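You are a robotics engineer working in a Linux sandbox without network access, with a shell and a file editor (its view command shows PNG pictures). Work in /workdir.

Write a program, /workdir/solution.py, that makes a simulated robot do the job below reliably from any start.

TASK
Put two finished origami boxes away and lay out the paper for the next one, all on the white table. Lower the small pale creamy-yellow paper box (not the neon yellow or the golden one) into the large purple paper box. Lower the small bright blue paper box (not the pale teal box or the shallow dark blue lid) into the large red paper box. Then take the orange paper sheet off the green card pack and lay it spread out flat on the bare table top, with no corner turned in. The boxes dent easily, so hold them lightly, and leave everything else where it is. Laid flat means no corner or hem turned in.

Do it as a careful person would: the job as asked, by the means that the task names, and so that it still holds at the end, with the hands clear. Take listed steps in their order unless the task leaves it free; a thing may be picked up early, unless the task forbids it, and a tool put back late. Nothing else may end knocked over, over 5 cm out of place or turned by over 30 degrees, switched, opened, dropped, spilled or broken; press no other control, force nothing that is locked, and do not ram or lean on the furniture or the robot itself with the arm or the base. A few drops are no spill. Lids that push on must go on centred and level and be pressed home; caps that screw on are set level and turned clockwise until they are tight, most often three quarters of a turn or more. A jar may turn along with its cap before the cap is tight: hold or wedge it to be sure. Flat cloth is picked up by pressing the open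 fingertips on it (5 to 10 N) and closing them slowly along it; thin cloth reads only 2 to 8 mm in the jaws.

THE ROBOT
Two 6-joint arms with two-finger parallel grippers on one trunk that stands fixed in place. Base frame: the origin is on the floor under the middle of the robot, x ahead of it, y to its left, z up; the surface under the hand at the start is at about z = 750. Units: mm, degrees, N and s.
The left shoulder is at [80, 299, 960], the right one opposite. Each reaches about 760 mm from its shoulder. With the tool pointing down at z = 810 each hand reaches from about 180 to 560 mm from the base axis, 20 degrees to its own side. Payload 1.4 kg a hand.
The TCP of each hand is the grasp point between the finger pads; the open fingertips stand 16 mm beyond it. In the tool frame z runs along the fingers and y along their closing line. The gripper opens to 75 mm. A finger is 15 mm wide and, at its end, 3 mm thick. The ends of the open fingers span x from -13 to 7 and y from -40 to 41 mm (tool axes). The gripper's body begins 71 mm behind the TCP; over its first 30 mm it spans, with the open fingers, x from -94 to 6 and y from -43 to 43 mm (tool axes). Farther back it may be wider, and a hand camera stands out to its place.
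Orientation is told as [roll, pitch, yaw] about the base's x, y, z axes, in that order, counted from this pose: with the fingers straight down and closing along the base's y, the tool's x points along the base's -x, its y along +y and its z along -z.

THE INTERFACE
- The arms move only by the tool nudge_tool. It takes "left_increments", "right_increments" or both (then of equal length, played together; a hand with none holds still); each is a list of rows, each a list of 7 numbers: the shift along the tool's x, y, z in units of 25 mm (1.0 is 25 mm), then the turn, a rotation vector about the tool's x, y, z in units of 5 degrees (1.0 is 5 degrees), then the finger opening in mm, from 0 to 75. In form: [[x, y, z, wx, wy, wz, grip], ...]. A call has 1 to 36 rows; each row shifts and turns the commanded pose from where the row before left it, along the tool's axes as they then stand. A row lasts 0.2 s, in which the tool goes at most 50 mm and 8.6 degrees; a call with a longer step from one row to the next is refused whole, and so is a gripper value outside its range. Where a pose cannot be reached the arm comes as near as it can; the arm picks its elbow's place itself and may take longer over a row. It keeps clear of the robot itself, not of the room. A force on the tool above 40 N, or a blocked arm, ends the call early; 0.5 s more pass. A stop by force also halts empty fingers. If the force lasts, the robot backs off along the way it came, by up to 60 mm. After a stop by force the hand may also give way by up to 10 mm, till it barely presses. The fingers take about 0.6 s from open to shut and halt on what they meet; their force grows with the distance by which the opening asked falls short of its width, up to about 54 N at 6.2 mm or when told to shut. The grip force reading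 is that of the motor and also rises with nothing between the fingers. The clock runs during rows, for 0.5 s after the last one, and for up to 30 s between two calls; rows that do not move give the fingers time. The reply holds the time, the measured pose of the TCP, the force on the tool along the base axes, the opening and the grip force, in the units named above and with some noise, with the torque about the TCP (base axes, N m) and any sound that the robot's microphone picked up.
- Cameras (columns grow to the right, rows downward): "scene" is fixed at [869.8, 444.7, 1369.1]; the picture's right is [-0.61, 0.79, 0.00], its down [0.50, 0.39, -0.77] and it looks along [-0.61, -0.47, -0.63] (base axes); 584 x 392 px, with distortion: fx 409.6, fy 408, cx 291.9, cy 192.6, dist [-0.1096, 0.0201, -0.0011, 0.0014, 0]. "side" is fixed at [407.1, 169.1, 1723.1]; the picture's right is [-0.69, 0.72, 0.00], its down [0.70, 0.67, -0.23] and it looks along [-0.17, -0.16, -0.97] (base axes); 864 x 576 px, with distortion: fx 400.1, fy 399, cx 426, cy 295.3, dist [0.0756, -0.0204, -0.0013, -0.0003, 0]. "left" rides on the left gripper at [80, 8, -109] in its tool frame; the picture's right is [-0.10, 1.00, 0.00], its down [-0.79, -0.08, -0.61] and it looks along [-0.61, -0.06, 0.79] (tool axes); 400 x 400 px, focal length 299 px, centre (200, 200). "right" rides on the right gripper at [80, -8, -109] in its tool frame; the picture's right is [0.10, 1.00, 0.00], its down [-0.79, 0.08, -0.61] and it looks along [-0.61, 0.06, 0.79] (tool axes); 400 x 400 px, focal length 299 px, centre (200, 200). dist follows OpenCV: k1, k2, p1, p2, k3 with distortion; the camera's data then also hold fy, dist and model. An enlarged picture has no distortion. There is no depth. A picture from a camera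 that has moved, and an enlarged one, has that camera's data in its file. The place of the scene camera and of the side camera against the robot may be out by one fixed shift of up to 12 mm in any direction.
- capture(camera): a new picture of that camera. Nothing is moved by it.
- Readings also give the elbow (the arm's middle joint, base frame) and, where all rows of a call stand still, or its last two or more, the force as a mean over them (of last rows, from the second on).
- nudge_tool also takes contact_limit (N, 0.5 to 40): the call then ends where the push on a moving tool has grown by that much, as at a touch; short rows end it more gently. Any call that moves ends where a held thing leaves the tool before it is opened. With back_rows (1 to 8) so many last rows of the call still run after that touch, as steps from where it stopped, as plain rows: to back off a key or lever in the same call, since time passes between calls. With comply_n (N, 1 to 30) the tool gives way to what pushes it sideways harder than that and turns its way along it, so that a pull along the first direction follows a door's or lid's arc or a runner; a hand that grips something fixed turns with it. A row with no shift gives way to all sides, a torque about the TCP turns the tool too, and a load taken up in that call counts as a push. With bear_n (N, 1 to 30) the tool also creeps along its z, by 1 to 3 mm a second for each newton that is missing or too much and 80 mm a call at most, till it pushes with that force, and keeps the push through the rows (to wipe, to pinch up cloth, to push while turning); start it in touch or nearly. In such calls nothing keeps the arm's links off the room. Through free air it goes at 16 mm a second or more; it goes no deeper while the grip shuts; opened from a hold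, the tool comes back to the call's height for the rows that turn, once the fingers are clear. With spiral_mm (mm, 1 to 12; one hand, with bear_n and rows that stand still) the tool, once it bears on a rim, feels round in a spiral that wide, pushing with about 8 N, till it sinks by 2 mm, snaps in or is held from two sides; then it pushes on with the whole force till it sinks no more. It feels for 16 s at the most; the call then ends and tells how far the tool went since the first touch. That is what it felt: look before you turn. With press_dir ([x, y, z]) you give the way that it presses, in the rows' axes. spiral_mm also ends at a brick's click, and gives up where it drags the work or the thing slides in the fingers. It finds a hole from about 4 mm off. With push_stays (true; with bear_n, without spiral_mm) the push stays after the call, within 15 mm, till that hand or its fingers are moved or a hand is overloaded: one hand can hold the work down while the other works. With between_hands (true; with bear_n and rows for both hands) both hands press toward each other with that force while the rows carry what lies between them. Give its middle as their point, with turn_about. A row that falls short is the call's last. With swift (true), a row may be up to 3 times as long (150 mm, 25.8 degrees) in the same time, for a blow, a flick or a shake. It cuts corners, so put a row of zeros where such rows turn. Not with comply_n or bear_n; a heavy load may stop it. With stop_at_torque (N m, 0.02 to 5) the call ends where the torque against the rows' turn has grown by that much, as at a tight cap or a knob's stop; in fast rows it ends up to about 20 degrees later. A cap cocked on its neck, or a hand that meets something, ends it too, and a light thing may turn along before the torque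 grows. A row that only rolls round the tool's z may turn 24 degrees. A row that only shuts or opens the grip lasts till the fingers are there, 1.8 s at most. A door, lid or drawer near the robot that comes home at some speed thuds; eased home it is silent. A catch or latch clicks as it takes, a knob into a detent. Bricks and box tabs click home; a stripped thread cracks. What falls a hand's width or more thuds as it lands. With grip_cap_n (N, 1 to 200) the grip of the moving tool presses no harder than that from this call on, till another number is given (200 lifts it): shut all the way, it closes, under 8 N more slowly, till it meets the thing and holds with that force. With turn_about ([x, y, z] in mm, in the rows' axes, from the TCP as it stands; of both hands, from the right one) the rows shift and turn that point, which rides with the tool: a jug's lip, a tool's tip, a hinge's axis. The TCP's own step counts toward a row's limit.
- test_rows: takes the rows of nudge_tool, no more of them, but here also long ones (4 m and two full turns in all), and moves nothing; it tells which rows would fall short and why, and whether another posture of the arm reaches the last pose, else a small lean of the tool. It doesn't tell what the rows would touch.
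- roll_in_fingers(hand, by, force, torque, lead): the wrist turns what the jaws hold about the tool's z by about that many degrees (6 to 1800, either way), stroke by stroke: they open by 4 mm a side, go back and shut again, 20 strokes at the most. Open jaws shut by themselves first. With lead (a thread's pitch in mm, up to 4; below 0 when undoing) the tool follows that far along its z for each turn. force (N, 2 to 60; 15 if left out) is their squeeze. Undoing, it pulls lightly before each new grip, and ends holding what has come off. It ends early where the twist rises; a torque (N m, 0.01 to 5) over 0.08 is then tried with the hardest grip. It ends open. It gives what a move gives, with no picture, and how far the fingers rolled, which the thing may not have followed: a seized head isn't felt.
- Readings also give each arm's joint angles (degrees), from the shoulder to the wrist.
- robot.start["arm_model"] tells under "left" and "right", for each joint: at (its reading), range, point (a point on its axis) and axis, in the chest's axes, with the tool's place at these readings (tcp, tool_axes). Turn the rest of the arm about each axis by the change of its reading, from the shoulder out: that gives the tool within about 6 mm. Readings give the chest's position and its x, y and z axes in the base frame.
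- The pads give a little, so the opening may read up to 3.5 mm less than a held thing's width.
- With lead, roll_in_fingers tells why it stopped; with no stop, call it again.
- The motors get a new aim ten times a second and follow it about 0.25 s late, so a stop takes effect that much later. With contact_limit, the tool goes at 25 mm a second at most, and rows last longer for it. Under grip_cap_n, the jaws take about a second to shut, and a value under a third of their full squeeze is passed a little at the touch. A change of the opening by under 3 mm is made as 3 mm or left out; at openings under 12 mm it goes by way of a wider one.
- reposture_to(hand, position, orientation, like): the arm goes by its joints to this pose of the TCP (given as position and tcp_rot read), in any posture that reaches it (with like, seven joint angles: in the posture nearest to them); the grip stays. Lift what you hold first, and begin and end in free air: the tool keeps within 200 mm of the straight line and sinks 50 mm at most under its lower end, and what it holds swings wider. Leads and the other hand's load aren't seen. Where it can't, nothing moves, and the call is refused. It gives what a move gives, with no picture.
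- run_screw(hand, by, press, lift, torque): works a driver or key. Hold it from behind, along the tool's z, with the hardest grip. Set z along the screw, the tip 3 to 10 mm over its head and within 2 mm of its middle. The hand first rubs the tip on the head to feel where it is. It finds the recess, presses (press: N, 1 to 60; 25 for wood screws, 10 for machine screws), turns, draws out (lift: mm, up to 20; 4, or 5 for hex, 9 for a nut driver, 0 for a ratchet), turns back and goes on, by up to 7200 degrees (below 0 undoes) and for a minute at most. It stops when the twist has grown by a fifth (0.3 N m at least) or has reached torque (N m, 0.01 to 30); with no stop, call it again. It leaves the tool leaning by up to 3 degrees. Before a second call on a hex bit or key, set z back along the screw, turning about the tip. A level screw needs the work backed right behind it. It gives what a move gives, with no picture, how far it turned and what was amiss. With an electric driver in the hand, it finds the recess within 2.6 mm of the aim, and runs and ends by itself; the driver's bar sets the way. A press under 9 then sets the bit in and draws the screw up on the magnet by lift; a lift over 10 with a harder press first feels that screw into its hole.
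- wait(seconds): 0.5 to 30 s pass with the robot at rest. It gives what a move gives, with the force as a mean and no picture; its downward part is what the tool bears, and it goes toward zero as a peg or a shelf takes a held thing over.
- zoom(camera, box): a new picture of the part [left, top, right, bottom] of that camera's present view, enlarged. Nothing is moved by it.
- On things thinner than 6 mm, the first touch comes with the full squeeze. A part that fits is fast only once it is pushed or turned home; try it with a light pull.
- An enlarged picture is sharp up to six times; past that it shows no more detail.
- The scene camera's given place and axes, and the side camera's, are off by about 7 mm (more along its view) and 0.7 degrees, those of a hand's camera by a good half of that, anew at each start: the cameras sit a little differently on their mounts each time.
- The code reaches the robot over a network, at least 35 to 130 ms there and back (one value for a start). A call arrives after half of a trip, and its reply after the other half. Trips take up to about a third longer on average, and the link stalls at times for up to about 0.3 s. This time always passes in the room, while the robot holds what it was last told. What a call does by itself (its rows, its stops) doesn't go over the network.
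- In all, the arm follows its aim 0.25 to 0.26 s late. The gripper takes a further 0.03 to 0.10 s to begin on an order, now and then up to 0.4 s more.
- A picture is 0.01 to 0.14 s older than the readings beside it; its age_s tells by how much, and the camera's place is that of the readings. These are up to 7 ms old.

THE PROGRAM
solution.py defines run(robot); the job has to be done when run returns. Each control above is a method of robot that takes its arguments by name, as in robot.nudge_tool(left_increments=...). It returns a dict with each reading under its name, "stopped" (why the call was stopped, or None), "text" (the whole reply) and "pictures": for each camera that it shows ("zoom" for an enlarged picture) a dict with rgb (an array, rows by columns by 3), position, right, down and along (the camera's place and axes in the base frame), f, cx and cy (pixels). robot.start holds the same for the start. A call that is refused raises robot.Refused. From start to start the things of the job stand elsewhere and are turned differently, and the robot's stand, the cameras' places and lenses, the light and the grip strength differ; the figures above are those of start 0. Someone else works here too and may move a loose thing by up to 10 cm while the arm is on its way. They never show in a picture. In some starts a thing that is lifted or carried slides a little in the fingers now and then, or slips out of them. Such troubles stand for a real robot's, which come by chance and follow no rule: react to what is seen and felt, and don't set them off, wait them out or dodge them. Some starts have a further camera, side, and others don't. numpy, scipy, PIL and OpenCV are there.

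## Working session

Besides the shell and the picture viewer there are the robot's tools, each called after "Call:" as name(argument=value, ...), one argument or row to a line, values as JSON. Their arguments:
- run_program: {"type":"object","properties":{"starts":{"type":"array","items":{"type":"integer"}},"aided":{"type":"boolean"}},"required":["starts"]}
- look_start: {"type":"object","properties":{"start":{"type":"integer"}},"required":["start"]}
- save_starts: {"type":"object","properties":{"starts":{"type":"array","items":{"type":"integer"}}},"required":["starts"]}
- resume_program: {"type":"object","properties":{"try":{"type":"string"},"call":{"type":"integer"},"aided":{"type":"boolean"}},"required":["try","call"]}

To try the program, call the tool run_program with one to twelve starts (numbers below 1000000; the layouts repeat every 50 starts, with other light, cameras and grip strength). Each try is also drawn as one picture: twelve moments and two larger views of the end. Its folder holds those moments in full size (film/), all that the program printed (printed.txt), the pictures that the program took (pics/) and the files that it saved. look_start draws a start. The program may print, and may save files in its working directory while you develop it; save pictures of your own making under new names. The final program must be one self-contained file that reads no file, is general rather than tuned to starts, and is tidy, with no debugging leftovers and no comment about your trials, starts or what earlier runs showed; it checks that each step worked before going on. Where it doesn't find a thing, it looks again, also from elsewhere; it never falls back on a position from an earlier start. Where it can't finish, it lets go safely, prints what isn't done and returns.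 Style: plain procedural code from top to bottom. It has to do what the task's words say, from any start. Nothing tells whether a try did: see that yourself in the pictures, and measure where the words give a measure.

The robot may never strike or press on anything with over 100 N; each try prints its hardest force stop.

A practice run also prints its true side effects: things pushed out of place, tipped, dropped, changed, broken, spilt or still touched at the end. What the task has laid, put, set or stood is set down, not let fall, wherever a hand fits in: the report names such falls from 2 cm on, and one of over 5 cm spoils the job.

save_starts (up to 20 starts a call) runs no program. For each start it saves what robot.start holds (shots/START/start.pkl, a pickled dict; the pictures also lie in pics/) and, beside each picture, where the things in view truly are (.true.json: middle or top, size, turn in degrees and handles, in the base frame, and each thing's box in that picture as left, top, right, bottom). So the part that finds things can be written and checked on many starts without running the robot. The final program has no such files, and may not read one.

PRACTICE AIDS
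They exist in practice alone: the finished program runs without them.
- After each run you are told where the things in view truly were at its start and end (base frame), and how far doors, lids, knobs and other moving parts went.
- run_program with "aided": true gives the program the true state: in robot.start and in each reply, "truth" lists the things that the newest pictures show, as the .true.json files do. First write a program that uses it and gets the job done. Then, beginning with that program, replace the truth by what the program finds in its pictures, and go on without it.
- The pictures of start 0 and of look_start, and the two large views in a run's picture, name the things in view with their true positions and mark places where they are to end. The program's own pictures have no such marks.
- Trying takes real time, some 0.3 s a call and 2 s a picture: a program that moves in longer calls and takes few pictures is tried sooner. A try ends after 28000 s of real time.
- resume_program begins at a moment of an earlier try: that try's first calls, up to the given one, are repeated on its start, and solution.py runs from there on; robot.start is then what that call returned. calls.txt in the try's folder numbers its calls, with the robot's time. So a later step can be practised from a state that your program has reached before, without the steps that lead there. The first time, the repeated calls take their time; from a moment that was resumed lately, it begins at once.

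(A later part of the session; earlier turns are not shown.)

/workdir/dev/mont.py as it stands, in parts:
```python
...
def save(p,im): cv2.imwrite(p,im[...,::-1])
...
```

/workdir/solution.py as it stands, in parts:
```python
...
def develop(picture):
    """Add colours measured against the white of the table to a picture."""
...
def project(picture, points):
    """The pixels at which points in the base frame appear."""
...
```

View /workdir/runs/051_start5015/film.png

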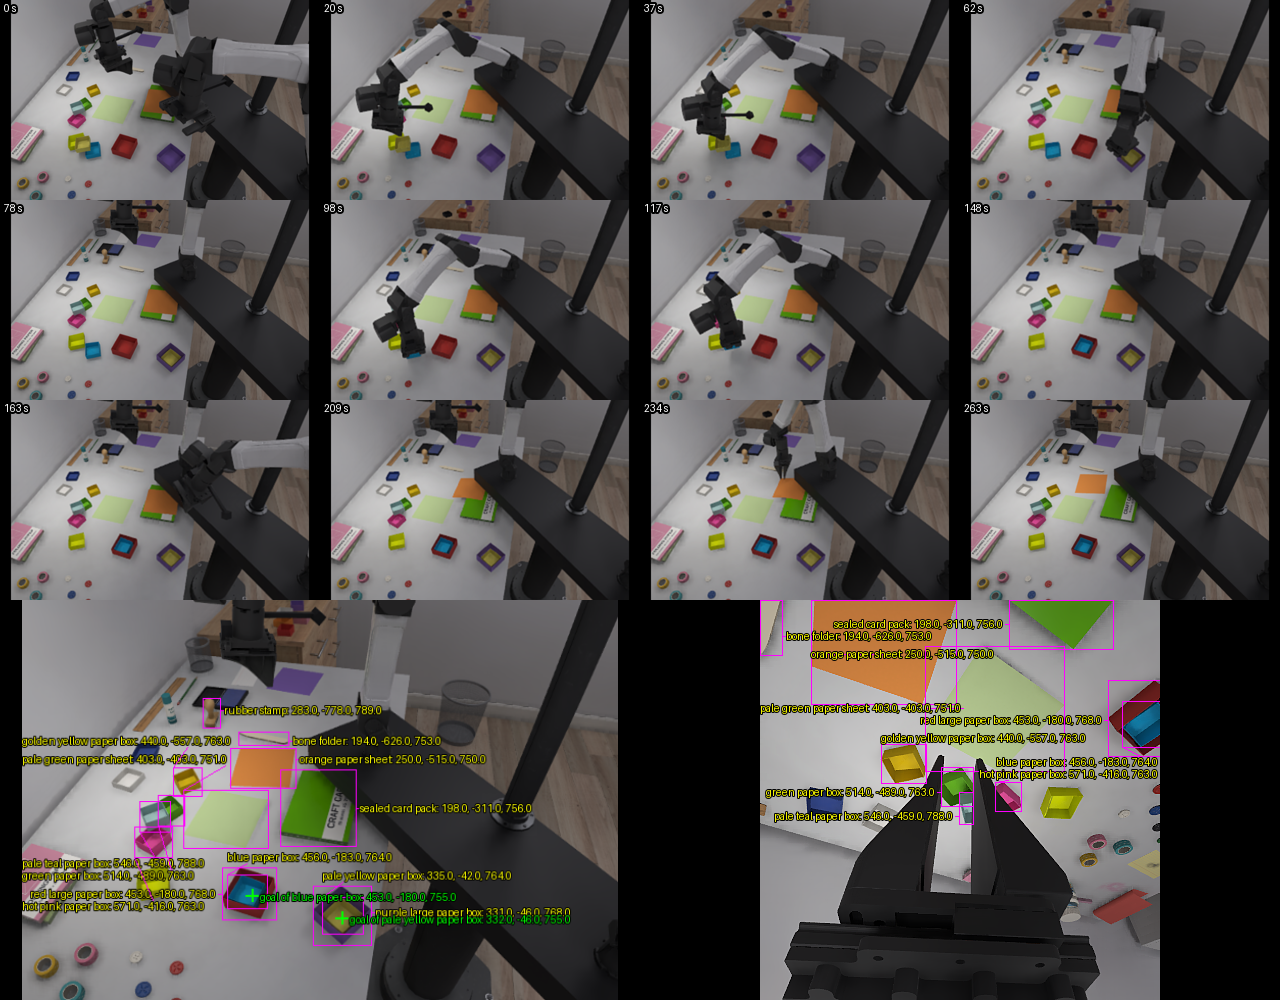

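Call:
run_program(
  starts=[5005,5019,5042,5046,5011,5003,5007,5009,5013,5035,5036,5045],
)

```text
start 5005: the program ran to its end; ended at 369 s after 207 calls; force stops 1, the hardest at 40 N; side effects: none; picture: runs/052_start5005/film.png
truly, at the start (base frame, mm): pale yellow paper box middle [624.0, -297.0, 788.0], turned -110.0 degrees; purple large paper box middle [660.0, 17.0, 768.0], turned -11.0 degrees; blue paper box middle [600.0, -271.0, 763.0], turned -109.0 degrees; red large paper box middle [455.0, -37.0, 768.0], turned -178.0 degrees; orange paper sheet middle [233.0, -346.0, 763.0], its own corners [[226.0, -241.0, 763.0], [128.0, -354.0, 763.0], [241.0, -452.0, 763.0], [339.0, -339.0, 763.0]], 100% lying open; white craft table top [382.0, -382.0, 750.0], turned -135.0 degrees; sealed card pack middle [233.0, -346.0, 756.0], turned -135.0 degrees; pale green paper sheet middle [438.0, -438.0, 751.0], its own corners [[443.0, -332.0, 752.0], [332.0, -434.0, 754.0], [434.0, -544.0, 750.0], [544.0, -443.0, 750.0]], 100% lying open; pale teal paper box middle [582.0, -494.0, 788.0], turned -93.0 degrees; golden yellow paper box middle [476.0, -592.0, 763.0], turned -180.0 degrees; green paper box middle [549.0, -524.0, 763.0], turned -166.0 degrees; hot pink paper box middle [606.0, -452.0, 763.0], turned -152.0 degrees; neon yellow paper box middle [642.0, -342.0, 763.0], turned -107.0 degrees; bone folder middle [230.0, -661.0, 753.0], turned -51.0 degrees
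truly, at the end (base frame, mm): pale yellow paper box middle [660.0, 11.0, 764.0], turned -11.0 degrees; purple large paper box middle [660.0, 18.0, 768.0], turned -11.0 degrees; blue paper box middle [453.0, -40.0, 764.0], turned -86.0 degrees; red large paper box middle [453.0, -43.0, 768.0], turned -175.0 degrees; orange paper sheet middle [515.0, -226.0, 750.0], its own corners [[505.0, -121.0, 750.0], [409.0, -236.0, 750.0], [524.0, -332.0, 750.0], [620.0, -217.0, 750.0]], 100% lying open; white craft table top [382.0, -382.0, 750.0], turned -135.0 degrees; sealed card pack middle [234.0, -346.0, 756.0], turned -135.0 degrees; pale green paper sheet middle [438.0, -438.0, 751.0], its own corners [[443.0, -332.0, 752.0], [332.0, -434.0, 754.0], [434.0, -544.0, 750.0], [544.0, -443.0, 750.0]], 100% lying open; bone folder middle [230.0, -661.0, 753.0], turned -51.0 degrees; golden yellow paper box middle [476.0, -592.0, 763.0], turned -180.0 degrees; green paper box middle [549.0, -524.0, 763.0], turned -166.0 degrees; pale teal paper box middle [582.0, -494.0, 788.0], turned -93.0 degrees
The right hand: stopped in row 1 (right hand): the held thing left the tool; the commanded pose is now the measured one
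The right hand: stopped in row 4 (right hand): the force on the tool passed its limit at 40 N (the readings are from after the stop); the commanded pose is now the measured one

start 5019: the program ran to its end; ended at 376 s after 248 calls; force stops 0; side effects: none; picture: runs/052_start5019/film.png
truly, at the start (base frame, mm): pale yellow paper box middle [589.0, -332.0, 788.0], turned -110.0 degrees; purple large paper box middle [626.0, 15.0, 768.0], turned 21.0 degrees; blue paper box middle [565.0, -306.0, 763.0], turned -109.0 degrees; red large paper box middle [452.0, -32.0, 768.0], turned -177.0 degrees; orange paper sheet middle [198.0, -382.0, 763.0], its own corners [[191.0, -276.0, 763.0], [92.0, -389.0, 763.0], [205.0, -488.0, 763.0], [304.0, -374.0, 763.0]], 100% lying open; white craft table top [346.0, -417.0, 750.0], turned -135.0 degrees; sealed card pack middle [198.0, -382.0, 756.0], turned -135.0 degrees; pale green paper sheet middle [403.0, -473.0, 751.0], its own corners [[407.0, -367.0, 752.0], [297.0, -469.0, 754.0], [398.0, -579.0, 750.0], [509.0, -478.0, 750.0]], 100% lying open; pale teal paper box middle [546.0, -529.0, 788.0], turned -93.0 degrees; green paper box middle [514.0, -559.0, 763.0], turned -166.0 degrees; golden yellow paper box middle [440.0, -627.0, 763.0], turned -180.0 degrees; hot pink paper box middle [571.0, -487.0, 763.0], turned -152.0 degrees; neon yellow paper box middle [606.0, -377.0, 763.0], turned -107.0 degrees; bone folder middle [194.0, -697.0, 753.0], turned -51.0 degrees
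truly, at the end (base frame, mm): pale yellow paper box middle [619.0, 18.0, 764.0], turned -68.0 degrees; purple large paper box middle [614.0, 16.0, 768.0], turned 26.0 degrees; blue paper box middle [446.0, -40.0, 764.0], turned -88.0 degrees; red large paper box middle [446.0, -34.0, 768.0], turned -179.0 degrees; orange paper sheet middle [370.0, -226.0, 750.0], its own corners [[358.0, -121.0, 750.0], [265.0, -239.0, 750.0], [382.0, -332.0, 750.0], [475.0, -214.0, 750.0]], 100% lying open; white craft table top [346.0, -417.0, 750.0], turned -135.0 degrees; sealed card pack middle [198.0, -382.0, 756.0], turned -135.0 degrees; pale green paper sheet middle [403.0, -473.0, 751.0], its own corners [[407.0, -367.0, 752.0], [297.0, -469.0, 754.0], [398.0, -579.0, 750.0], [509.0, -478.0, 750.0]], 100% lying open; bone folder middle [194.0, -697.0, 753.0], turned -51.0 degrees; golden yellow paper box middle [440.0, -627.0, 763.0], turned -180.0 degrees; pale teal paper box middle [546.0, -529.0, 788.0], turned -93.0 degrees; green paper box middle [514.0, -559.0, 763.0], turned -166.0 degrees; hot pink paper box middle [571.0, -487.0, 763.0], turned -152.0 degrees
The left hand: stopped in row 8 (left hand): the held thing left the tool; the commanded pose is now the measured one

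start 5042: the program ran to its end; ended at 365 s after 202 calls; force stops 0; side effects: none; picture: runs/052_start5042/film.png
truly, at the start (base frame, mm): pale yellow paper box middle [589.0, -262.0, 788.0], turned -110.0 degrees; purple large paper box middle [655.0, 140.0, 768.0], turned 25.0 degrees; blue paper box middle [565.0, -235.0, 763.0], turned -109.0 degrees; red large paper box middle [421.0, -30.0, 768.0], turned 81.0 degrees; orange paper sheet middle [198.0, -311.0, 763.0], its own corners [[191.0, -205.0, 763.0], [92.0, -319.0, 763.0], [205.0, -417.0, 763.0], [304.0, -304.0, 763.0]], 100% lying open; white craft table top [347.0, -346.0, 750.0], turned -135.0 degrees; sealed card pack middle [198.0, -311.0, 756.0], turned -135.0 degrees; pale green paper sheet middle [403.0, -403.0, 751.0], its own corners [[407.0, -297.0, 752.0], [297.0, -398.0, 754.0], [398.0, -509.0, 750.0], [509.0, -407.0, 750.0]], 100% lying open; pale teal paper box middle [546.0, -458.0, 788.0], turned -93.0 degrees; neon yellow paper box middle [606.0, -306.0, 763.0], turned -107.0 degrees; hot pink paper box middle [571.0, -416.0, 763.0], turned -152.0 degrees; green paper box middle [514.0, -488.0, 763.0], turned -166.0 degrees; golden yellow paper box middle [441.0, -557.0, 763.0], turned -180.0 degrees; coat button middle [629.0, -120.0, 752.0], turned -106.0 degrees; coat button middle [686.0, -177.0, 752.0], turned -48.0 degrees
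truly, at the end (base frame, mm): pale yellow paper box middle [654.0, 148.0, 764.0], turned 23.0 degrees; purple large paper box middle [649.0, 147.0, 768.0], turned 24.0 degrees; blue paper box middle [418.0, -34.0, 764.0], turned -100.0 degrees; red large paper box middle [416.0, -31.0, 768.0], turned 81.0 degrees; orange paper sheet middle [489.0, -198.0, 750.0], its own corners [[480.0, -93.0, 750.0], [384.0, -208.0, 750.0], [499.0, -304.0, 750.0], [595.0, -189.0, 750.0]], 100% lying open; white craft table top [347.0, -346.0, 750.0], turned -135.0 degrees; sealed card pack middle [198.0, -311.0, 756.0], turned -135.0 degrees; pale green paper sheet middle [403.0, -403.0, 751.0], its own corners [[407.0, -297.0, 752.0], [297.0, -398.0, 754.0], [398.0, -509.0, 750.0], [509.0, -407.0, 750.0]], 100% lying open; bone folder middle [195.0, -626.0, 753.0], turned -51.0 degrees; golden yellow paper box middle [441.0, -557.0, 763.0], turned -180.0 degrees; green paper box middle [514.0, -488.0, 763.0], turned -166.0 degrees; pale teal paper box middle [546.0, -458.0, 788.0], turned -93.0 degrees; hot pink paper box middle [571.0, -416.0, 763.0], turned -152.0 degrees; rubber stamp middle [283.0, -778.0, 789.0], turned -125.0 degrees
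The left hand: stopped in row 12 (left hand): the held thing left the tool; the commanded pose is now the measured one

start 5046: the program ran to its end; ended at 500 s after 259 calls; force stops 0; side effects: none; picture: runs/052_start5046/film.png
truly, at the start (base frame, mm): pale yellow paper box middle [554.0, -226.0, 788.0], turned -110.0 degrees; purple large paper box middle [566.0, 234.0, 768.0], turned -110.0 degrees; blue paper box middle [530.0, -200.0, 763.0], turned -109.0 degrees; red large paper box middle [356.0, -34.0, 768.0], turned 80.0 degrees; orange paper sheet middle [163.0, -276.0, 763.0], its own corners [[155.0, -170.0, 763.0], [57.0, -283.0, 763.0], [170.0, -382.0, 763.0], [268.0, -268.0, 763.0]], 100% lying open; white craft table top [311.0, -311.0, 750.0], turned -135.0 degrees; pale green paper sheet middle [367.0, -367.0, 751.0], its own corners [[372.0, -261.0, 752.0], [262.0, -363.0, 754.0], [363.0, -473.0, 750.0], [473.0, -372.0, 750.0]], 100% lying open; sealed card pack middle [163.0, -276.0, 756.0], turned -135.0 degrees; pale teal paper box middle [511.0, -423.0, 788.0], turned -93.0 degrees; neon yellow paper box middle [571.0, -271.0, 763.0], turned -107.0 degrees; hot pink paper box middle [536.0, -381.0, 763.0], turned -152.0 degrees; green paper box middle [478.0, -453.0, 763.0], turned -166.0 degrees; golden yellow paper box middle [405.0, -521.0, 763.0], turned -180.0 degrees; coat button middle [594.0, -85.0, 752.0], turned -106.0 degrees; coat button middle [651.0, -141.0, 752.0], turned -48.0 degrees; coat button middle [619.0, -25.0, 752.0], turned -69.0 degrees
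truly, at the end (base frame, mm): pale yellow paper box middle [559.0, 233.0, 764.0], turned -23.0 degrees; purple large paper box middle [559.0, 235.0, 768.0], turned -113.0 degrees; blue paper box middle [355.0, -24.0, 764.0], turned -92.0 degrees; red large paper box middle [354.0, -24.0, 768.0], turned 87.0 degrees; orange paper sheet middle [450.0, -169.0, 750.0], its own corners [[436.0, -64.0, 750.0], [345.0, -184.0, 750.0], [465.0, -274.0, 750.0], [555.0, -155.0, 750.0]], 100% lying open; white craft table top [311.0, -311.0, 750.0], turned -135.0 degrees; pale green paper sheet middle [367.0, -367.0, 751.0], its own corners [[372.0, -261.0, 752.0], [262.0, -363.0, 754.0], [363.0, -473.0, 750.0], [473.0, -372.0, 750.0]], 100% lying open; golden yellow paper box middle [405.0, -521.0, 763.0], turned -180.0 degrees; sealed card pack middle [163.0, -276.0, 756.0], turned -135.0 degrees; bone folder middle [159.0, -590.0, 753.0], turned -51.0 degrees; green paper box middle [478.0, -453.0, 763.0], turned -166.0 degrees; pale teal paper box middle [511.0, -423.0, 788.0], turned -93.0 degrees; hot pink paper box middle [536.0, -381.0, 763.0], turned -152.0 degrees; rubber stamp middle [248.0, -742.0, 789.0], turned -125.0 degrees; white paper lid middle [530.0, -615.0, 759.0], turned -144.0 degrees; glue stick cap middle [347.0, -813.0, 830.0], turned -135.0 degrees

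start 5011: the program ran to its end; ended at 414 s after 204 calls; force stops 0; side effects: none; picture: runs/052_start5011/film.png
truly, at the start (base frame, mm): pale yellow paper box middle [554.0, -297.0, 788.0], turned -110.0 degrees; purple large paper box middle [395.0, -115.0, 768.0], turned 154.0 degrees; blue paper box middle [530.0, -271.0, 763.0], turned -109.0 degrees; red large paper box middle [218.0, -150.0, 768.0], turned -41.0 degrees; orange paper sheet middle [163.0, -346.0, 763.0], its own corners [[155.0, -241.0, 763.0], [57.0, -354.0, 763.0], [170.0, -452.0, 763.0], [269.0, -339.0, 763.0]], 100% lying open; white craft table top [311.0, -382.0, 750.0], turned -135.0 degrees; sealed card pack middle [163.0, -346.0, 756.0], turned -135.0 degrees; pale green paper sheet middle [367.0, -438.0, 751.0], its own corners [[372.0, -332.0, 752.0], [262.0, -434.0, 754.0], [363.0, -544.0, 750.0], [473.0, -443.0, 750.0]], 100% lying open; pale teal paper box middle [511.0, -494.0, 788.0], turned -93.0 degrees; green paper box middle [478.0, -524.0, 763.0], turned -166.0 degrees; golden yellow paper box middle [405.0, -592.0, 763.0], turned -180.0 degrees; hot pink paper box middle [536.0, -452.0, 763.0], turned -152.0 degrees; neon yellow paper box middle [571.0, -342.0, 763.0], turned -107.0 degrees; bone folder middle [159.0, -661.0, 753.0], turned -51.0 degrees; coat button middle [594.0, -155.0, 752.0], turned -106.0 degrees; coat button middle [619.0, -95.0, 752.0], turned -69.0 degrees
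truly, at the end (base frame, mm): pale yellow paper box middle [391.0, -121.0, 764.0], turned -116.0 degrees; purple large paper box middle [393.0, -115.0, 768.0], turned 153.0 degrees; blue paper box middle [215.0, -152.0, 764.0], turned -41.0 degrees; red large paper box middle [218.0, -150.0, 768.0], turned -41.0 degrees; orange paper sheet middle [222.0, -549.0, 750.0], its own corners [[228.0, -443.0, 750.0], [116.0, -544.0, 750.0], [217.0, -655.0, 750.0], [328.0, -555.0, 750.0]], 100% lying open; white craft table top [311.0, -382.0, 750.0], turned -135.0 degrees; sealed card pack middle [163.0, -346.0, 756.0], turned -135.0 degrees; pale green paper sheet middle [367.0, -438.0, 751.0], its own corners [[372.0, -332.0, 752.0], [262.0, -434.0, 754.0], [363.0, -544.0, 750.0], [473.0, -443.0, 750.0]], 100% lying open; golden yellow paper box middle [405.0, -592.0, 763.0], turned -180.0 degrees; bone folder middle [159.0, -661.0, 753.0], turned -51.0 degrees; pale teal paper box middle [511.0, -494.0, 788.0], turned -93.0 degrees; green paper box middle [478.0, -524.0, 763.0], turned -166.0 degrees; hot pink paper box middle [536.0, -452.0, 763.0], turned -152.0 degrees; neon yellow paper box middle [571.0, -342.0, 763.0], turned -107.0 degrees
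The right hand: stopped in row 1 (right hand): the held thing left the tool; the commanded pose is now the measured one

start 5003: the program ran to its end; ended at 279 s after 165 calls; force stops 0; side effects: none; picture: runs/052_start5003/film.png
truly, at the start (base frame, mm): pale yellow paper box middle [589.0, -262.0, 788.0], turned -110.0 degrees; purple large paper box middle [479.0, -173.0, 768.0], turned -62.0 degrees; blue paper box middle [565.0, -235.0, 763.0], turned -109.0 degrees; red large paper box middle [351.0, 12.0, 768.0], turned 136.0 degrees; orange paper sheet middle [198.0, -311.0, 763.0], its own corners [[191.0, -205.0, 763.0], [92.0, -319.0, 763.0], [205.0, -417.0, 763.0], [304.0, -304.0, 763.0]], 100% lying open; white craft table top [346.0, -346.0, 750.0], turned -135.0 degrees; sealed card pack middle [198.0, -311.0, 756.0], turned -135.0 degrees; pale green paper sheet middle [403.0, -403.0, 751.0], its own corners [[407.0, -297.0, 752.0], [297.0, -398.0, 754.0], [398.0, -509.0, 750.0], [509.0, -407.0, 750.0]], 100% lying open; pale teal paper box middle [546.0, -459.0, 788.0], turned -93.0 degrees; golden yellow paper box middle [440.0, -557.0, 763.0], turned -180.0 degrees; green paper box middle [514.0, -489.0, 763.0], turned -166.0 degrees; hot pink paper box middle [571.0, -416.0, 763.0], turned -152.0 degrees; neon yellow paper box middle [606.0, -307.0, 763.0], turned -107.0 degrees; bone folder middle [194.0, -626.0, 753.0], turned -51.0 degrees; coat button middle [629.0, -120.0, 752.0], turned -106.0 degrees; coat button middle [654.0, -60.0, 752.0], turned -69.0 degrees
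truly, at the end (base frame, mm): pale yellow paper box middle [480.0, -174.0, 764.0], turned -62.0 degrees; purple large paper box middle [480.0, -178.0, 768.0], turned -60.0 degrees; blue paper box middle [352.0, 10.0, 764.0], turned -134.0 degrees; red large paper box middle [351.0, 12.0, 768.0], turned 136.0 degrees; orange paper sheet middle [255.0, -513.0, 750.0], its own corners [[247.0, -407.0, 750.0], [149.0, -521.0, 750.0], [263.0, -619.0, 750.0], [360.0, -505.0, 750.0]], 100% lying open; white craft table top [346.0, -346.0, 750.0], turned -135.0 degrees; sealed card pack middle [198.0, -311.0, 756.0], turned -135.0 degrees; pale green paper sheet middle [403.0, -403.0, 751.0], its own corners [[407.0, -297.0, 752.0], [297.0, -398.0, 754.0], [398.0, -509.0, 750.0], [509.0, -407.0, 750.0]], 100% lying open; bone folder middle [194.0, -626.0, 753.0], turned -51.0 degrees; golden yellow paper box middle [440.0, -557.0, 763.0], turned -180.0 degrees; pale teal paper box middle [546.0, -459.0, 788.0], turned -93.0 degrees; green paper box middle [514.0, -489.0, 763.0], turned -166.0 degrees; hot pink paper box middle [571.0, -416.0, 763.0], turned -152.0 degrees; rubber stamp middle [283.0, -778.0, 789.0], turned -125.0 degrees

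start 5007: the program ran to its end; ended at 284 s after 160 calls; force stops 0; side effects: none; picture: runs/052_start5007/film.png
truly, at the start (base frame, mm): pale yellow paper box middle [589.0, -262.0, 788.0], turned -110.0 degrees; purple large paper box middle [413.0, 60.0, 768.0], turned -118.0 degrees; blue paper box middle [565.0, -235.0, 763.0], turned -109.0 degrees; red large paper box middle [429.0, -103.0, 768.0], turned -64.0 degrees; orange paper sheet middle [198.0, -311.0, 763.0], its own corners [[191.0, -205.0, 763.0], [92.0, -319.0, 763.0], [205.0, -417.0, 763.0], [304.0, -304.0, 763.0]], 100% lying open; white craft table top [347.0, -346.0, 750.0], turned -135.0 degrees; sealed card pack middle [198.0, -311.0, 756.0], turned -135.0 degrees; pale green paper sheet middle [403.0, -403.0, 751.0], its own corners [[407.0, -297.0, 752.0], [297.0, -398.0, 754.0], [398.0, -509.0, 750.0], [509.0, -407.0, 750.0]], 100% lying open; pale teal paper box middle [546.0, -458.0, 788.0], turned -93.0 degrees; green paper box middle [514.0, -488.0, 763.0], turned -166.0 degrees; hot pink paper box middle [571.0, -416.0, 763.0], turned -152.0 degrees; neon yellow paper box middle [606.0, -306.0, 763.0], turned -107.0 degrees; golden yellow paper box middle [441.0, -557.0, 763.0], turned -180.0 degrees; coat button middle [629.0, -120.0, 752.0], turned -106.0 degrees; bone folder middle [195.0, -626.0, 753.0], turned -51.0 degrees; coat button middle [654.0, -60.0, 752.0], turned -69.0 degrees
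truly, at the end (base frame, mm): pale yellow paper box middle [410.0, 60.0, 764.0], turned -27.0 degrees; purple large paper box middle [415.0, 58.0, 768.0], turned -117.0 degrees; blue paper box middle [427.0, -108.0, 764.0], turned -156.0 degrees; red large paper box middle [429.0, -103.0, 768.0], turned -64.0 degrees; orange paper sheet middle [264.0, -512.0, 750.0], its own corners [[262.0, -406.0, 750.0], [158.0, -514.0, 750.0], [267.0, -618.0, 750.0], [370.0, -509.0, 750.0]], 100% lying open; white craft table top [347.0, -346.0, 750.0], turned -135.0 degrees; sealed card pack middle [198.0, -311.0, 756.0], turned -135.0 degrees; pale green paper sheet middle [403.0, -403.0, 751.0], its own corners [[407.0, -297.0, 752.0], [297.0, -398.0, 754.0], [398.0, -509.0, 750.0], [509.0, -407.0, 750.0]], 100% lying open; bone folder middle [195.0, -626.0, 753.0], turned -51.0 degrees; golden yellow paper box middle [441.0, -557.0, 763.0], turned -180.0 degrees; green paper box middle [514.0, -488.0, 763.0], turned -166.0 degrees; pale teal paper box middle [546.0, -458.0, 788.0], turned -93.0 degrees; hot pink paper box middle [571.0, -416.0, 763.0], turned -152.0 degrees; rubber stamp middle [283.0, -778.0, 789.0], turned -125.0 degrees

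start 5009: the program ran to its end; ended at 405 s after 189 calls; force stops 0; side effects: none; picture: runs/052_start5009/film.png
truly, at the start (base frame, mm): pale yellow paper box middle [589.0, -191.0, 788.0], turned -110.0 degrees; purple large paper box middle [500.0, 60.0, 768.0], turned -38.0 degrees; blue paper box middle [565.0, -165.0, 763.0], turned -109.0 degrees; red large paper box middle [398.0, 4.0, 768.0], turned -167.0 degrees; orange paper sheet middle [198.0, -240.0, 763.0], its own corners [[191.0, -135.0, 763.0], [92.0, -248.0, 763.0], [205.0, -346.0, 763.0], [304.0, -233.0, 763.0]], 100% lying open; white craft table top [346.0, -276.0, 750.0], turned -135.0 degrees; pale green paper sheet middle [403.0, -332.0, 751.0], its own corners [[407.0, -226.0, 752.0], [297.0, -328.0, 754.0], [398.0, -438.0, 750.0], [509.0, -337.0, 750.0]], 100% lying open; sealed card pack middle [198.0, -240.0, 756.0], turned -135.0 degrees; pale teal paper box middle [546.0, -388.0, 788.0], turned -93.0 degrees; green paper box middle [514.0, -418.0, 763.0], turned -166.0 degrees; golden yellow paper box middle [440.0, -486.0, 763.0], turned -180.0 degrees; hot pink paper box middle [571.0, -346.0, 763.0], turned -152.0 degrees; neon yellow paper box middle [606.0, -236.0, 763.0], turned -107.0 degrees; bone folder middle [194.0, -555.0, 753.0], turned -51.0 degrees; coat button middle [629.0, -49.0, 752.0], turned -106.0 degrees; coat button middle [654.0, 11.0, 752.0], turned -69.0 degrees
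truly, at the end (base frame, mm): pale yellow paper box middle [500.0, 60.0, 764.0], turned -39.0 degrees; purple large paper box middle [497.0, 61.0, 768.0], turned -39.0 degrees; blue paper box middle [398.0, 0.0, 764.0], turned -77.0 degrees; red large paper box middle [398.0, 1.0, 768.0], turned -165.0 degrees; orange paper sheet middle [272.0, -439.0, 750.0], its own corners [[270.0, -333.0, 750.0], [166.0, -441.0, 750.0], [274.0, -545.0, 750.0], [378.0, -437.0, 750.0]], 100% lying open; white craft table top [346.0, -276.0, 750.0], turned -135.0 degrees; bone folder middle [194.0, -555.0, 753.0], turned -51.0 degrees; pale green paper sheet middle [403.0, -332.0, 751.0], its own corners [[407.0, -226.0, 752.0], [297.0, -328.0, 754.0], [398.0, -438.0, 750.0], [509.0, -337.0, 750.0]], 100% lying open; golden yellow paper box middle [440.0, -486.0, 763.0], turned -180.0 degrees; sealed card pack middle [198.0, -240.0, 756.0], turned -135.0 degrees; rubber stamp middle [283.0, -707.0, 789.0], turned -125.0 degrees; green paper box middle [514.0, -418.0, 763.0], turned -166.0 degrees; pale teal paper box middle [546.0, -388.0, 788.0], turned -93.0 degrees; glue stick cap middle [382.0, -778.0, 830.0], turned -135.0 degrees; hot pink paper box middle [571.0, -346.0, 763.0], turned -152.0 degrees; dark blue paper lid middle [495.0, -665.0, 759.0], turned -123.0 degrees
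truly, parts that move: ink pad lid turns from 0 (shut) to 180 (open) degrees: 180 at the start, 180 to 180 on the way, 180 at the end
The right hand: stopped in row 13 (right hand): the held thing left the tool; the commanded pose is now the measured one

start 5013: the program ran to its end; ended at 235 s after 148 calls; force stops 0; side effects: none; picture: runs/052_start5013/film.png
truly, at the start (base frame, mm): pale yellow paper box middle [589.0, -262.0, 788.0], turned -110.0 degrees; purple large paper box middle [472.0, 44.0, 768.0], turned 179.0 degrees; blue paper box middle [565.0, -235.0, 763.0], turned -109.0 degrees; red large paper box middle [339.0, -196.0, 768.0], turned 67.0 degrees; orange paper sheet middle [198.0, -311.0, 763.0], its own corners [[191.0, -205.0, 763.0], [92.0, -319.0, 763.0], [205.0, -417.0, 763.0], [304.0, -304.0, 763.0]], 100% lying open; white craft table top [347.0, -346.0, 750.0], turned -135.0 degrees; sealed card pack middle [198.0, -311.0, 756.0], turned -135.0 degrees; pale green paper sheet middle [403.0, -403.0, 751.0], its own corners [[407.0, -297.0, 752.0], [297.0, -398.0, 754.0], [398.0, -509.0, 750.0], [509.0, -407.0, 750.0]], 100% lying open; pale teal paper box middle [546.0, -458.0, 788.0], turned -93.0 degrees; golden yellow paper box middle [441.0, -557.0, 763.0], turned -180.0 degrees; green paper box middle [514.0, -488.0, 763.0], turned -166.0 degrees; hot pink paper box middle [571.0, -416.0, 763.0], turned -152.0 degrees; bone folder middle [195.0, -626.0, 753.0], turned -51.0 degrees; neon yellow paper box middle [606.0, -306.0, 763.0], turned -107.0 degrees; coat button middle [629.0, -120.0, 752.0], turned -106.0 degrees; coat button middle [654.0, -60.0, 752.0], turned -69.0 degrees
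truly, at the end (base frame, mm): pale yellow paper box middle [472.0, 46.0, 764.0], turned -89.0 degrees; purple large paper box middle [472.0, 42.0, 768.0], turned 180.0 degrees; blue paper box middle [337.0, -199.0, 764.0], turned -114.0 degrees; red large paper box middle [335.0, -195.0, 768.0], turned 67.0 degrees; orange paper sheet middle [253.0, -509.0, 750.0], its own corners [[247.0, -403.0, 750.0], [147.0, -515.0, 750.0], [259.0, -615.0, 750.0], [359.0, -504.0, 750.0]], 100% lying open; white craft table top [347.0, -346.0, 750.0], turned -135.0 degrees; sealed card pack middle [198.0, -311.0, 756.0], turned -135.0 degrees; pale green paper sheet middle [403.0, -403.0, 751.0], its own corners [[407.0, -297.0, 752.0], [297.0, -398.0, 754.0], [398.0, -509.0, 750.0], [509.0, -407.0, 750.0]], 100% lying open; bone folder middle [195.0, -626.0, 753.0], turned -51.0 degrees; golden yellow paper box middle [441.0, -557.0, 763.0], turned -180.0 degrees; green paper box middle [514.0, -488.0, 763.0], turned -166.0 degrees; pale teal paper box middle [546.0, -458.0, 788.0], turned -93.0 degrees; hot pink paper box middle [571.0, -416.0, 763.0], turned -152.0 degrees; rubber stamp middle [283.0, -778.0, 789.0], turned -125.0 degrees

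start 5035: the program ran to its end; ended at 253 s after 146 calls; force stops 0; side effects: none; picture: runs/052_start5035/film.png
truly, at the start (base frame, mm): pale yellow paper box middle [624.0, -226.0, 788.0], turned -110.0 degrees; purple large paper box middle [468.0, 110.0, 768.0], turned 101.0 degrees; blue paper box middle [600.0, -200.0, 763.0], turned -109.0 degrees; red large paper box middle [469.0, -64.0, 768.0], turned -136.0 degrees; orange paper sheet middle [233.0, -276.0, 763.0], its own corners [[226.0, -170.0, 763.0], [128.0, -283.0, 763.0], [241.0, -382.0, 763.0], [339.0, -268.0, 763.0]], 100% lying open; white craft table top [382.0, -311.0, 750.0], turned -135.0 degrees; sealed card pack middle [233.0, -276.0, 756.0], turned -135.0 degrees; pale green paper sheet middle [438.0, -367.0, 751.0], its own corners [[443.0, -261.0, 752.0], [332.0, -363.0, 754.0], [434.0, -473.0, 750.0], [544.0, -372.0, 750.0]], 100% lying open; pale teal paper box middle [582.0, -423.0, 788.0], turned -93.0 degrees; neon yellow paper box middle [642.0, -271.0, 763.0], turned -107.0 degrees; green paper box middle [549.0, -453.0, 763.0], turned -166.0 degrees; hot pink paper box middle [606.0, -381.0, 763.0], turned -152.0 degrees; golden yellow paper box middle [476.0, -521.0, 763.0], turned -180.0 degrees; coat button middle [665.0, -85.0, 752.0], turned -106.0 degrees; bone folder middle [230.0, -590.0, 753.0], turned -51.0 degrees
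truly, at the end (base frame, mm): pale yellow paper box middle [462.0, 103.0, 764.0], turned -79.0 degrees; purple large paper box middle [464.0, 100.0, 768.0], turned 106.0 degrees; blue paper box middle [464.0, -68.0, 764.0], turned -46.0 degrees; red large paper box middle [469.0, -67.0, 768.0], turned -134.0 degrees; orange paper sheet middle [290.0, -476.0, 750.0], its own corners [[277.0, -371.0, 750.0], [184.0, -489.0, 750.0], [303.0, -581.0, 750.0], [395.0, -463.0, 750.0]], 100% lying open; white craft table top [382.0, -311.0, 750.0], turned -135.0 degrees; bone folder middle [230.0, -590.0, 753.0], turned -51.0 degrees; sealed card pack middle [233.0, -276.0, 756.0], turned -135.0 degrees; pale green paper sheet middle [438.0, -367.0, 751.0], its own corners [[443.0, -261.0, 752.0], [332.0, -363.0, 754.0], [434.0, -473.0, 750.0], [544.0, -372.0, 750.0]], 100% lying open; golden yellow paper box middle [476.0, -521.0, 763.0], turned -180.0 degrees; rubber stamp middle [318.0, -742.0, 789.0], turned -125.0 degrees; green paper box middle [549.0, -453.0, 763.0], turned -166.0 degrees; pale teal paper box middle [582.0, -423.0, 788.0], turned -93.0 degrees
truly, parts that move: ink pad lid turns from 0 (shut) to 180 (open) degrees: 180 at the start, 180 to 180 on the way, 180 at the end

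start 5036: the program ran to its end; ended at 243 s after 147 calls; force stops 0; side effects: none; picture: runs/052_start5036/film.png
truly, at the start (base frame, mm): pale yellow paper box middle [624.0, -226.0, 788.0], turned -110.0 degrees; purple large paper box middle [463.0, -153.0, 768.0], turned -146.0 degrees; blue paper box middle [600.0, -200.0, 763.0], turned -109.0 degrees; red large paper box middle [346.0, -39.0, 768.0], turned -44.0 degrees; orange paper sheet middle [233.0, -276.0, 763.0], its own corners [[226.0, -170.0, 763.0], [128.0, -283.0, 763.0], [241.0, -382.0, 763.0], [339.0, -268.0, 763.0]], 100% lying open; white craft table top [382.0, -311.0, 750.0], turned -135.0 degrees; sealed card pack middle [233.0, -276.0, 756.0], turned -135.0 degrees; pale green paper sheet middle [438.0, -367.0, 751.0], its own corners [[443.0, -261.0, 752.0], [332.0, -363.0, 754.0], [434.0, -473.0, 750.0], [544.0, -372.0, 750.0]], 100% lying open; bone folder middle [230.0, -590.0, 753.0], turned -51.0 degrees; golden yellow paper box middle [476.0, -521.0, 763.0], turned -180.0 degrees; green paper box middle [549.0, -453.0, 763.0], turned -166.0 degrees; pale teal paper box middle [582.0, -423.0, 788.0], turned -93.0 degrees; hot pink paper box middle [606.0, -381.0, 763.0], turned -152.0 degrees; neon yellow paper box middle [642.0, -271.0, 763.0], turned -107.0 degrees; rubber stamp middle [318.0, -742.0, 789.0], turned -125.0 degrees
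truly, at the end (base frame, mm): pale yellow paper box middle [461.0, -155.0, 764.0], turned -54.0 degrees; purple large paper box middle [464.0, -156.0, 768.0], turned -144.0 degrees; blue paper box middle [345.0, -40.0, 764.0], turned -46.0 degrees; red large paper box middle [348.0, -42.0, 768.0], turned -43.0 degrees; orange paper sheet middle [314.0, -496.0, 750.0], its own corners [[306.0, -390.0, 750.0], [208.0, -503.0, 750.0], [321.0, -602.0, 750.0], [419.0, -488.0, 750.0]], 100% lying open; white craft table top [382.0, -311.0, 750.0], turned -135.0 degrees; bone folder middle [230.0, -590.0, 753.0], turned -51.0 degrees; sealed card pack middle [233.0, -276.0, 756.0], turned -135.0 degrees; pale green paper sheet middle [438.0, -367.0, 751.0], its own corners [[443.0, -261.0, 752.0], [332.0, -363.0, 754.0], [434.0, -473.0, 750.0], [544.0, -372.0, 750.0]], 100% lying open; golden yellow paper box middle [476.0, -521.0, 763.0], turned -180.0 degrees; rubber stamp middle [318.0, -742.0, 789.0], turned -125.0 degrees; green paper box middle [549.0, -453.0, 763.0], turned -166.0 degrees; pale teal paper box middle [582.0, -423.0, 788.0], turned -93.0 degrees

start 5045: the program ran to its end; ended at 227 s after 146 calls; force stops 0; side effects: none; picture: runs/052_start5045/film.png
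truly, at the start (base frame, mm): pale yellow paper box middle [589.0, -262.0, 788.0], turned -110.0 degrees; purple large paper box middle [528.0, -54.0, 768.0], turned -157.0 degrees; blue paper box middle [565.0, -235.0, 763.0], turned -109.0 degrees; red large paper box middle [419.0, 34.0, 768.0], turned -27.0 degrees; orange paper sheet middle [198.0, -311.0, 763.0], its own corners [[191.0, -205.0, 763.0], [92.0, -319.0, 763.0], [205.0, -417.0, 763.0], [304.0, -304.0, 763.0]], 100% lying open; white craft table top [347.0, -346.0, 750.0], turned -135.0 degrees; sealed card pack middle [198.0, -311.0, 756.0], turned -135.0 degrees; pale green paper sheet middle [403.0, -403.0, 751.0], its own corners [[407.0, -297.0, 752.0], [297.0, -398.0, 754.0], [398.0, -509.0, 750.0], [509.0, -407.0, 750.0]], 100% lying open; pale teal paper box middle [546.0, -458.0, 788.0], turned -93.0 degrees; neon yellow paper box middle [606.0, -306.0, 763.0], turned -107.0 degrees; green paper box middle [514.0, -488.0, 763.0], turned -166.0 degrees; hot pink paper box middle [571.0, -416.0, 763.0], turned -152.0 degrees; golden yellow paper box middle [441.0, -557.0, 763.0], turned -180.0 degrees
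truly, at the end (base frame, mm): pale yellow paper box middle [526.0, -50.0, 764.0], turned -65.0 degrees; purple large paper box middle [528.0, -54.0, 768.0], turned -157.0 degrees; blue paper box middle [419.0, 36.0, 764.0], turned -30.0 degrees; red large paper box middle [421.0, 33.0, 768.0], turned -27.0 degrees; orange paper sheet middle [349.0, -122.0, 750.0], its own corners [[336.0, -17.0, 750.0], [243.0, -135.0, 750.0], [361.0, -228.0, 750.0], [454.0, -110.0, 750.0]], 100% lying open; white craft table top [347.0, -346.0, 750.0], turned -135.0 degrees; sealed card pack middle [198.0, -311.0, 756.0], turned -135.0 degrees; pale green paper sheet middle [403.0, -403.0, 751.0], its own corners [[407.0, -297.0, 752.0], [297.0, -398.0, 754.0], [398.0, -509.0, 750.0], [509.0, -407.0, 750.0]], 100% lying open; bone folder middle [195.0, -626.0, 753.0], turned -51.0 degrees; golden yellow paper box middle [441.0, -557.0, 763.0], turned -180.0 degrees; pale teal paper box middle [546.0, -458.0, 788.0], turned -93.0 degrees; green paper box middle [514.0, -488.0, 763.0], turned -166.0 degrees; hot pink paper box middle [571.0, -416.0, 763.0], turned -152.0 degrees
```

```bash
cd /workdir && ls runs/052_start5005 runs/052_start5005/pics | head -100 | tr '\n' ' '; echo; sed -n 125,207p runs/052_start5005/calls.txt | tr '\n' ';'; ls runs/052_start5005/film
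```

```text
runs/052_start5005: calls.txt film film.png pics printed.txt solution.py  runs/052_start5005/pics: 000_left.json 000_left.png 000_right.json 000_right.png 000_scene.json 000_scene.png 000_side.json 000_side.png 004_scene.json 004_scene.png 005_side.json 005_side.png 009_right.json 009_right.png 014_right.json 014_right.png 017_right.json 017_right.png 023_right.json 023_right.png 030_right.json 030_right.png 033_right.json 033_right.png 036_right.json 036_right.png 040_right.json 040_right.png 043_right.json 043_right.png 054_scene.json 054_scene.png 055_side.json 055_side.png 056_zoom.json 056_zoom.png 057_zoom.json 057_zoom.png 061_left.json 061_left.png 064_left.json 064_left.png 068_left.json 068_left.png 071_left.json 071_left.png 079_left.json 079_left.png 082_left.json 082_left.png 087_left.json 087_left.png 089_left.json 089_left.png 095_left.json 095_left.png 106_scene.json 106_scene.png 107_side.json 107_side.png 108_zoom.json 108_zoom.png 109_zoom.json 109_zoom.png 110_scene.json 110_scene.png 111_side.json 111_side.png 114_right.json 114_right.png 117_right.json 117_right.png 120_right.json 120_right.png 123_right.json 123_right.png 128_right.json 128_right.png 130_right.json 130_right.png 133_right.json 133_right.png 139_right.json 139_right.png 141_right.json 141_right.png 144_right.json 144_right.png 155_scene.json 155_scene.png 156_side.json 
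125 194.9 s nudge_tool;126 196.3 s nudge_tool;127 199.3 s nudge_tool;128 200.9 s nudge_tool;129 201.9 s nudge_tool;130 203.8 s nudge_tool;131 209.2 s nudge_tool;132 209.3 s capture;133 209.4 s capture;134 210.2 s zoom;135 210.3 s zoom;136 210.8 s capture;137 210.9 s capture;138 211.9 s zoom;139 212.0 s zoom;140 219.2 s nudge_tool;141 220.4 s nudge_tool;142 220.5 s capture;143 228.1 s nudge_tool;144 228.2 s capture;145 233.5 s nudge_tool;146 235.3 s nudge_tool;147 236.3 s nudge_tool;148 238.9 s nudge_tool;149 241.6 s nudge_tool;150 244.2 s nudge_tool;151 245.5 s nudge_tool;152 248.2 s nudge_tool;153 250.0 s nudge_tool;154 254.2 s nudge_tool;155 254.3 s capture;156 254.4 s capture;157 255.2 s zoom;158 255.3 s zoom;159 261.0 s nudge_tool;160 262.2 s nudge_tool;161 262.4 s capture;162 270.5 s nudge_tool;163 270.6 s capture;164 275.9 s nudge_tool;165 277.7 s nudge_tool;166 279.1 s nudge_tool;167 281.2 s nudge_tool;168 283.8 s nudge_tool;169 286.4 s nudge_tool;170 289.0 s nudge_tool;171 291.4 s nudge_tool;172 294.0 s nudge_tool;173 296.3 s nudge_tool;174 299.1 s nudge_tool;175 300.3 s nudge_tool;176 302.1 s nudge_tool;177 306.3 s nudge_tool;178 306.4 s capture;179 306.6 s capture;180 307.4 s zoom;181 307.5 s zoom;182 317.2 s nudge_tool;183 318.4 s nudge_tool;184 318.5 s capture;185 323.4 s nudge_tool;186 324.4 s nudge_tool;187 326.2 s nudge_tool;188 327.6 s nudge_tool;189 328.6 s nudge_tool;190 330.5 s nudge_tool;191 333.1 s nudge_tool;192 335.7 s nudge_tool;193 338.3 s nudge_tool;194 341.1 s nudge_tool;195 344.3 s nudge_tool;196 348.1 s nudge_tool;197 352.4 s nudge_tool;198 353.6 s nudge_tool;199 354.8 s nudge_tool;200 358.2 s nudge_tool;201 360.2 s nudge_tool;202 362.1 s nudge_tool;203 368.1 s nudge_tool;204 368.2 s capture;205 368.4 s capture;206 369.1 s zoom;207 369.3 s zoom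;00_0s.png
01_44s.png
02_62s.png
03_85s.png
04_108s.png
05_139s.png
06_152s.png
07_194s.png
08_228s.png
09_286s.png
10_323s.png
11_369s.png
```

```bash
cd /workdir && cat > dev/x_probe.py <<'E'

def run(robot):
    r = robot.start
    print(r['stopped'], {k: r[k] for k in r if k.startswith('right')})
    for cam, box in (('scene', None), ('side', None)):
        pic = develop(robot.capture(camera=cam)['pictures'][cam])
        c = project(pic, np.array([[200, -350, 900.]]))[0]
        s = 75 if cam == 'scene' else 100
        robot.zoom(camera=cam, box=[int(max(c[0]-s,0)), int(max(c[1]-s*1.2,0)), int(c[0]+s), int(c[1]+s*0.8)])
    robot.capture(camera='right')
E
cat src/[a-z]_*.py dev/x_probe.py > solution.py
```

```text
(no output)
```

Call:
resume_program(
  try="052_start5005",
  call=151,
)

```text
start 5005: the program ran to its end; ended at 246 s after 5 calls; force stops 1, the hardest at 40 N; side effects: none; picture: runs/053_start5005/film.png
truly, at the start (base frame, mm): pale yellow paper box middle [624.0, -297.0, 788.0], turned -110.0 degrees; purple large paper box middle [660.0, 17.0, 768.0], turned -11.0 degrees; blue paper box middle [600.0, -271.0, 763.0], turned -109.0 degrees; red large paper box middle [455.0, -37.0, 768.0], turned -178.0 degrees; orange paper sheet middle [233.0, -346.0, 763.0], its own corners [[226.0, -241.0, 763.0], [128.0, -354.0, 763.0], [241.0, -452.0, 763.0], [339.0, -339.0, 763.0]], 100% lying open; white craft table top [382.0, -382.0, 750.0], turned -135.0 degrees; sealed card pack middle [233.0, -346.0, 756.0], turned -135.0 degrees; pale green paper sheet middle [438.0, -438.0, 751.0], its own corners [[443.0, -332.0, 752.0], [332.0, -434.0, 754.0], [434.0, -544.0, 750.0], [544.0, -443.0, 750.0]], 100%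 lying open; pale teal paper box middle [582.0, -494.0, 788.0], turned -93.0 degrees; golden yellow paper box middle [476.0, -592.0, 763.0], turned -180.0 degrees; green paper box middle [549.0, -524.0, 763.0], turned -166.0 degrees; hot pink paper box middle [606.0, -452.0, 763.0], turned -152.0 degrees; neon yellow paper box middle [642.0, -342.0, 763.0], turned -107.0 degrees; bone folder middle [230.0, -661.0, 753.0], turned -51.0 degrees
truly, at the end (base frame, mm): pale yellow paper box middle [660.0, 11.0, 764.0], turned -11.0 degrees; purple large paper box middle [660.0, 18.0, 768.0], turned -11.0 degrees; blue paper box middle [453.0, -40.0, 764.0], turned -86.0 degrees; red large paper box middle [453.0, -43.0, 768.0], turned -175.0 degrees; orange paper sheet middle [233.0, -346.0, 763.0], its own corners [[227.0, -240.0, 763.0], [127.0, -352.0, 763.0], [239.0, -452.0, 763.0], [339.0, -340.0, 763.0]], 100% lying open; white craft table top [382.0, -382.0, 750.0], turned -135.0 degrees; sealed card pack middle [234.0, -346.0, 756.0], turned -135.0 degrees; pale green paper sheet middle [438.0, -438.0, 751.0], its own corners [[443.0, -332.0, 752.0], [332.0, -434.0, 754.0], [434.0, -544.0, 750.0], [544.0, -443.0, 750.0]], 100% lying open; bone folder middle [230.0, -661.0, 753.0], turned -51.0 degrees; golden yellow paper box middle [476.0, -592.0, 763.0], turned -180.0 degrees; green paper box middle [549.0, -524.0, 763.0], turned -166.0 degrees; pale teal paper box middle [582.0, -494.0, 788.0], turned -93.0 degrees; hot pink paper box middle [606.0, -452.0, 763.0], turned -152.0 degrees; neon yellow paper box middle [641.0, -342.0, 763.0], turned -107.0 degrees; rubber stamp middle [318.0, -813.0, 789.0], turned -125.0 degrees
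stopped in row 4 (right hand): the force on the tool passed its limit at 40 N (the readings are from after the stop); the commanded pose is now the measured one {'right_position': [224.9, -392.0, 781.3], 'right_tcp_rot': [-0.1, -0.1, -90.0], 'right_force': [0.1, -0.8, 0.1], 'right_moment': [-0.05, 0.03, -0.04], 'right_grip_width': 16.1, 'right_grip_force': 0.1, 'right_joint angles': [-39.4, 8.6, 0.0, 147.4, 24.0, 90.1, 50.6], 'right_elbow': [106.1, -337.9, 1221.0], "right joints allow a turn about the tool's z of": [20.0, -190.0]}
```

```bash
cd /workdir && cp dev/final_v1.py solution.py; ls runs/053_start5005/pics; python3 - <<'E'
from PIL import Image
import glob
fs=sorted(glob.glob('runs/053_start5005/pics/*zoom.png'))+sorted(glob.glob('runs/053_start5005/pics/*right.png'))[-1:]
ims=[Image.open(f).convert('RGB') for f in fs]
ims=[i.resize((int(i.width*520/i.height),520)) for i in ims]
o=Image.new('RGB',(sum(i.width for i in ims),520)); x=0
for i in ims: o.paste(i,(x,0)); x+=i.width
o.save('dev/c.png'); print(o.size)
E
```

```text
179_scene.json
179_scene.png
180_zoom.json
180_zoom.png
181_side.json
181_side.png
182_zoom.json
182_zoom.png
183_right.json
183_right.png
(2076, 520)
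```

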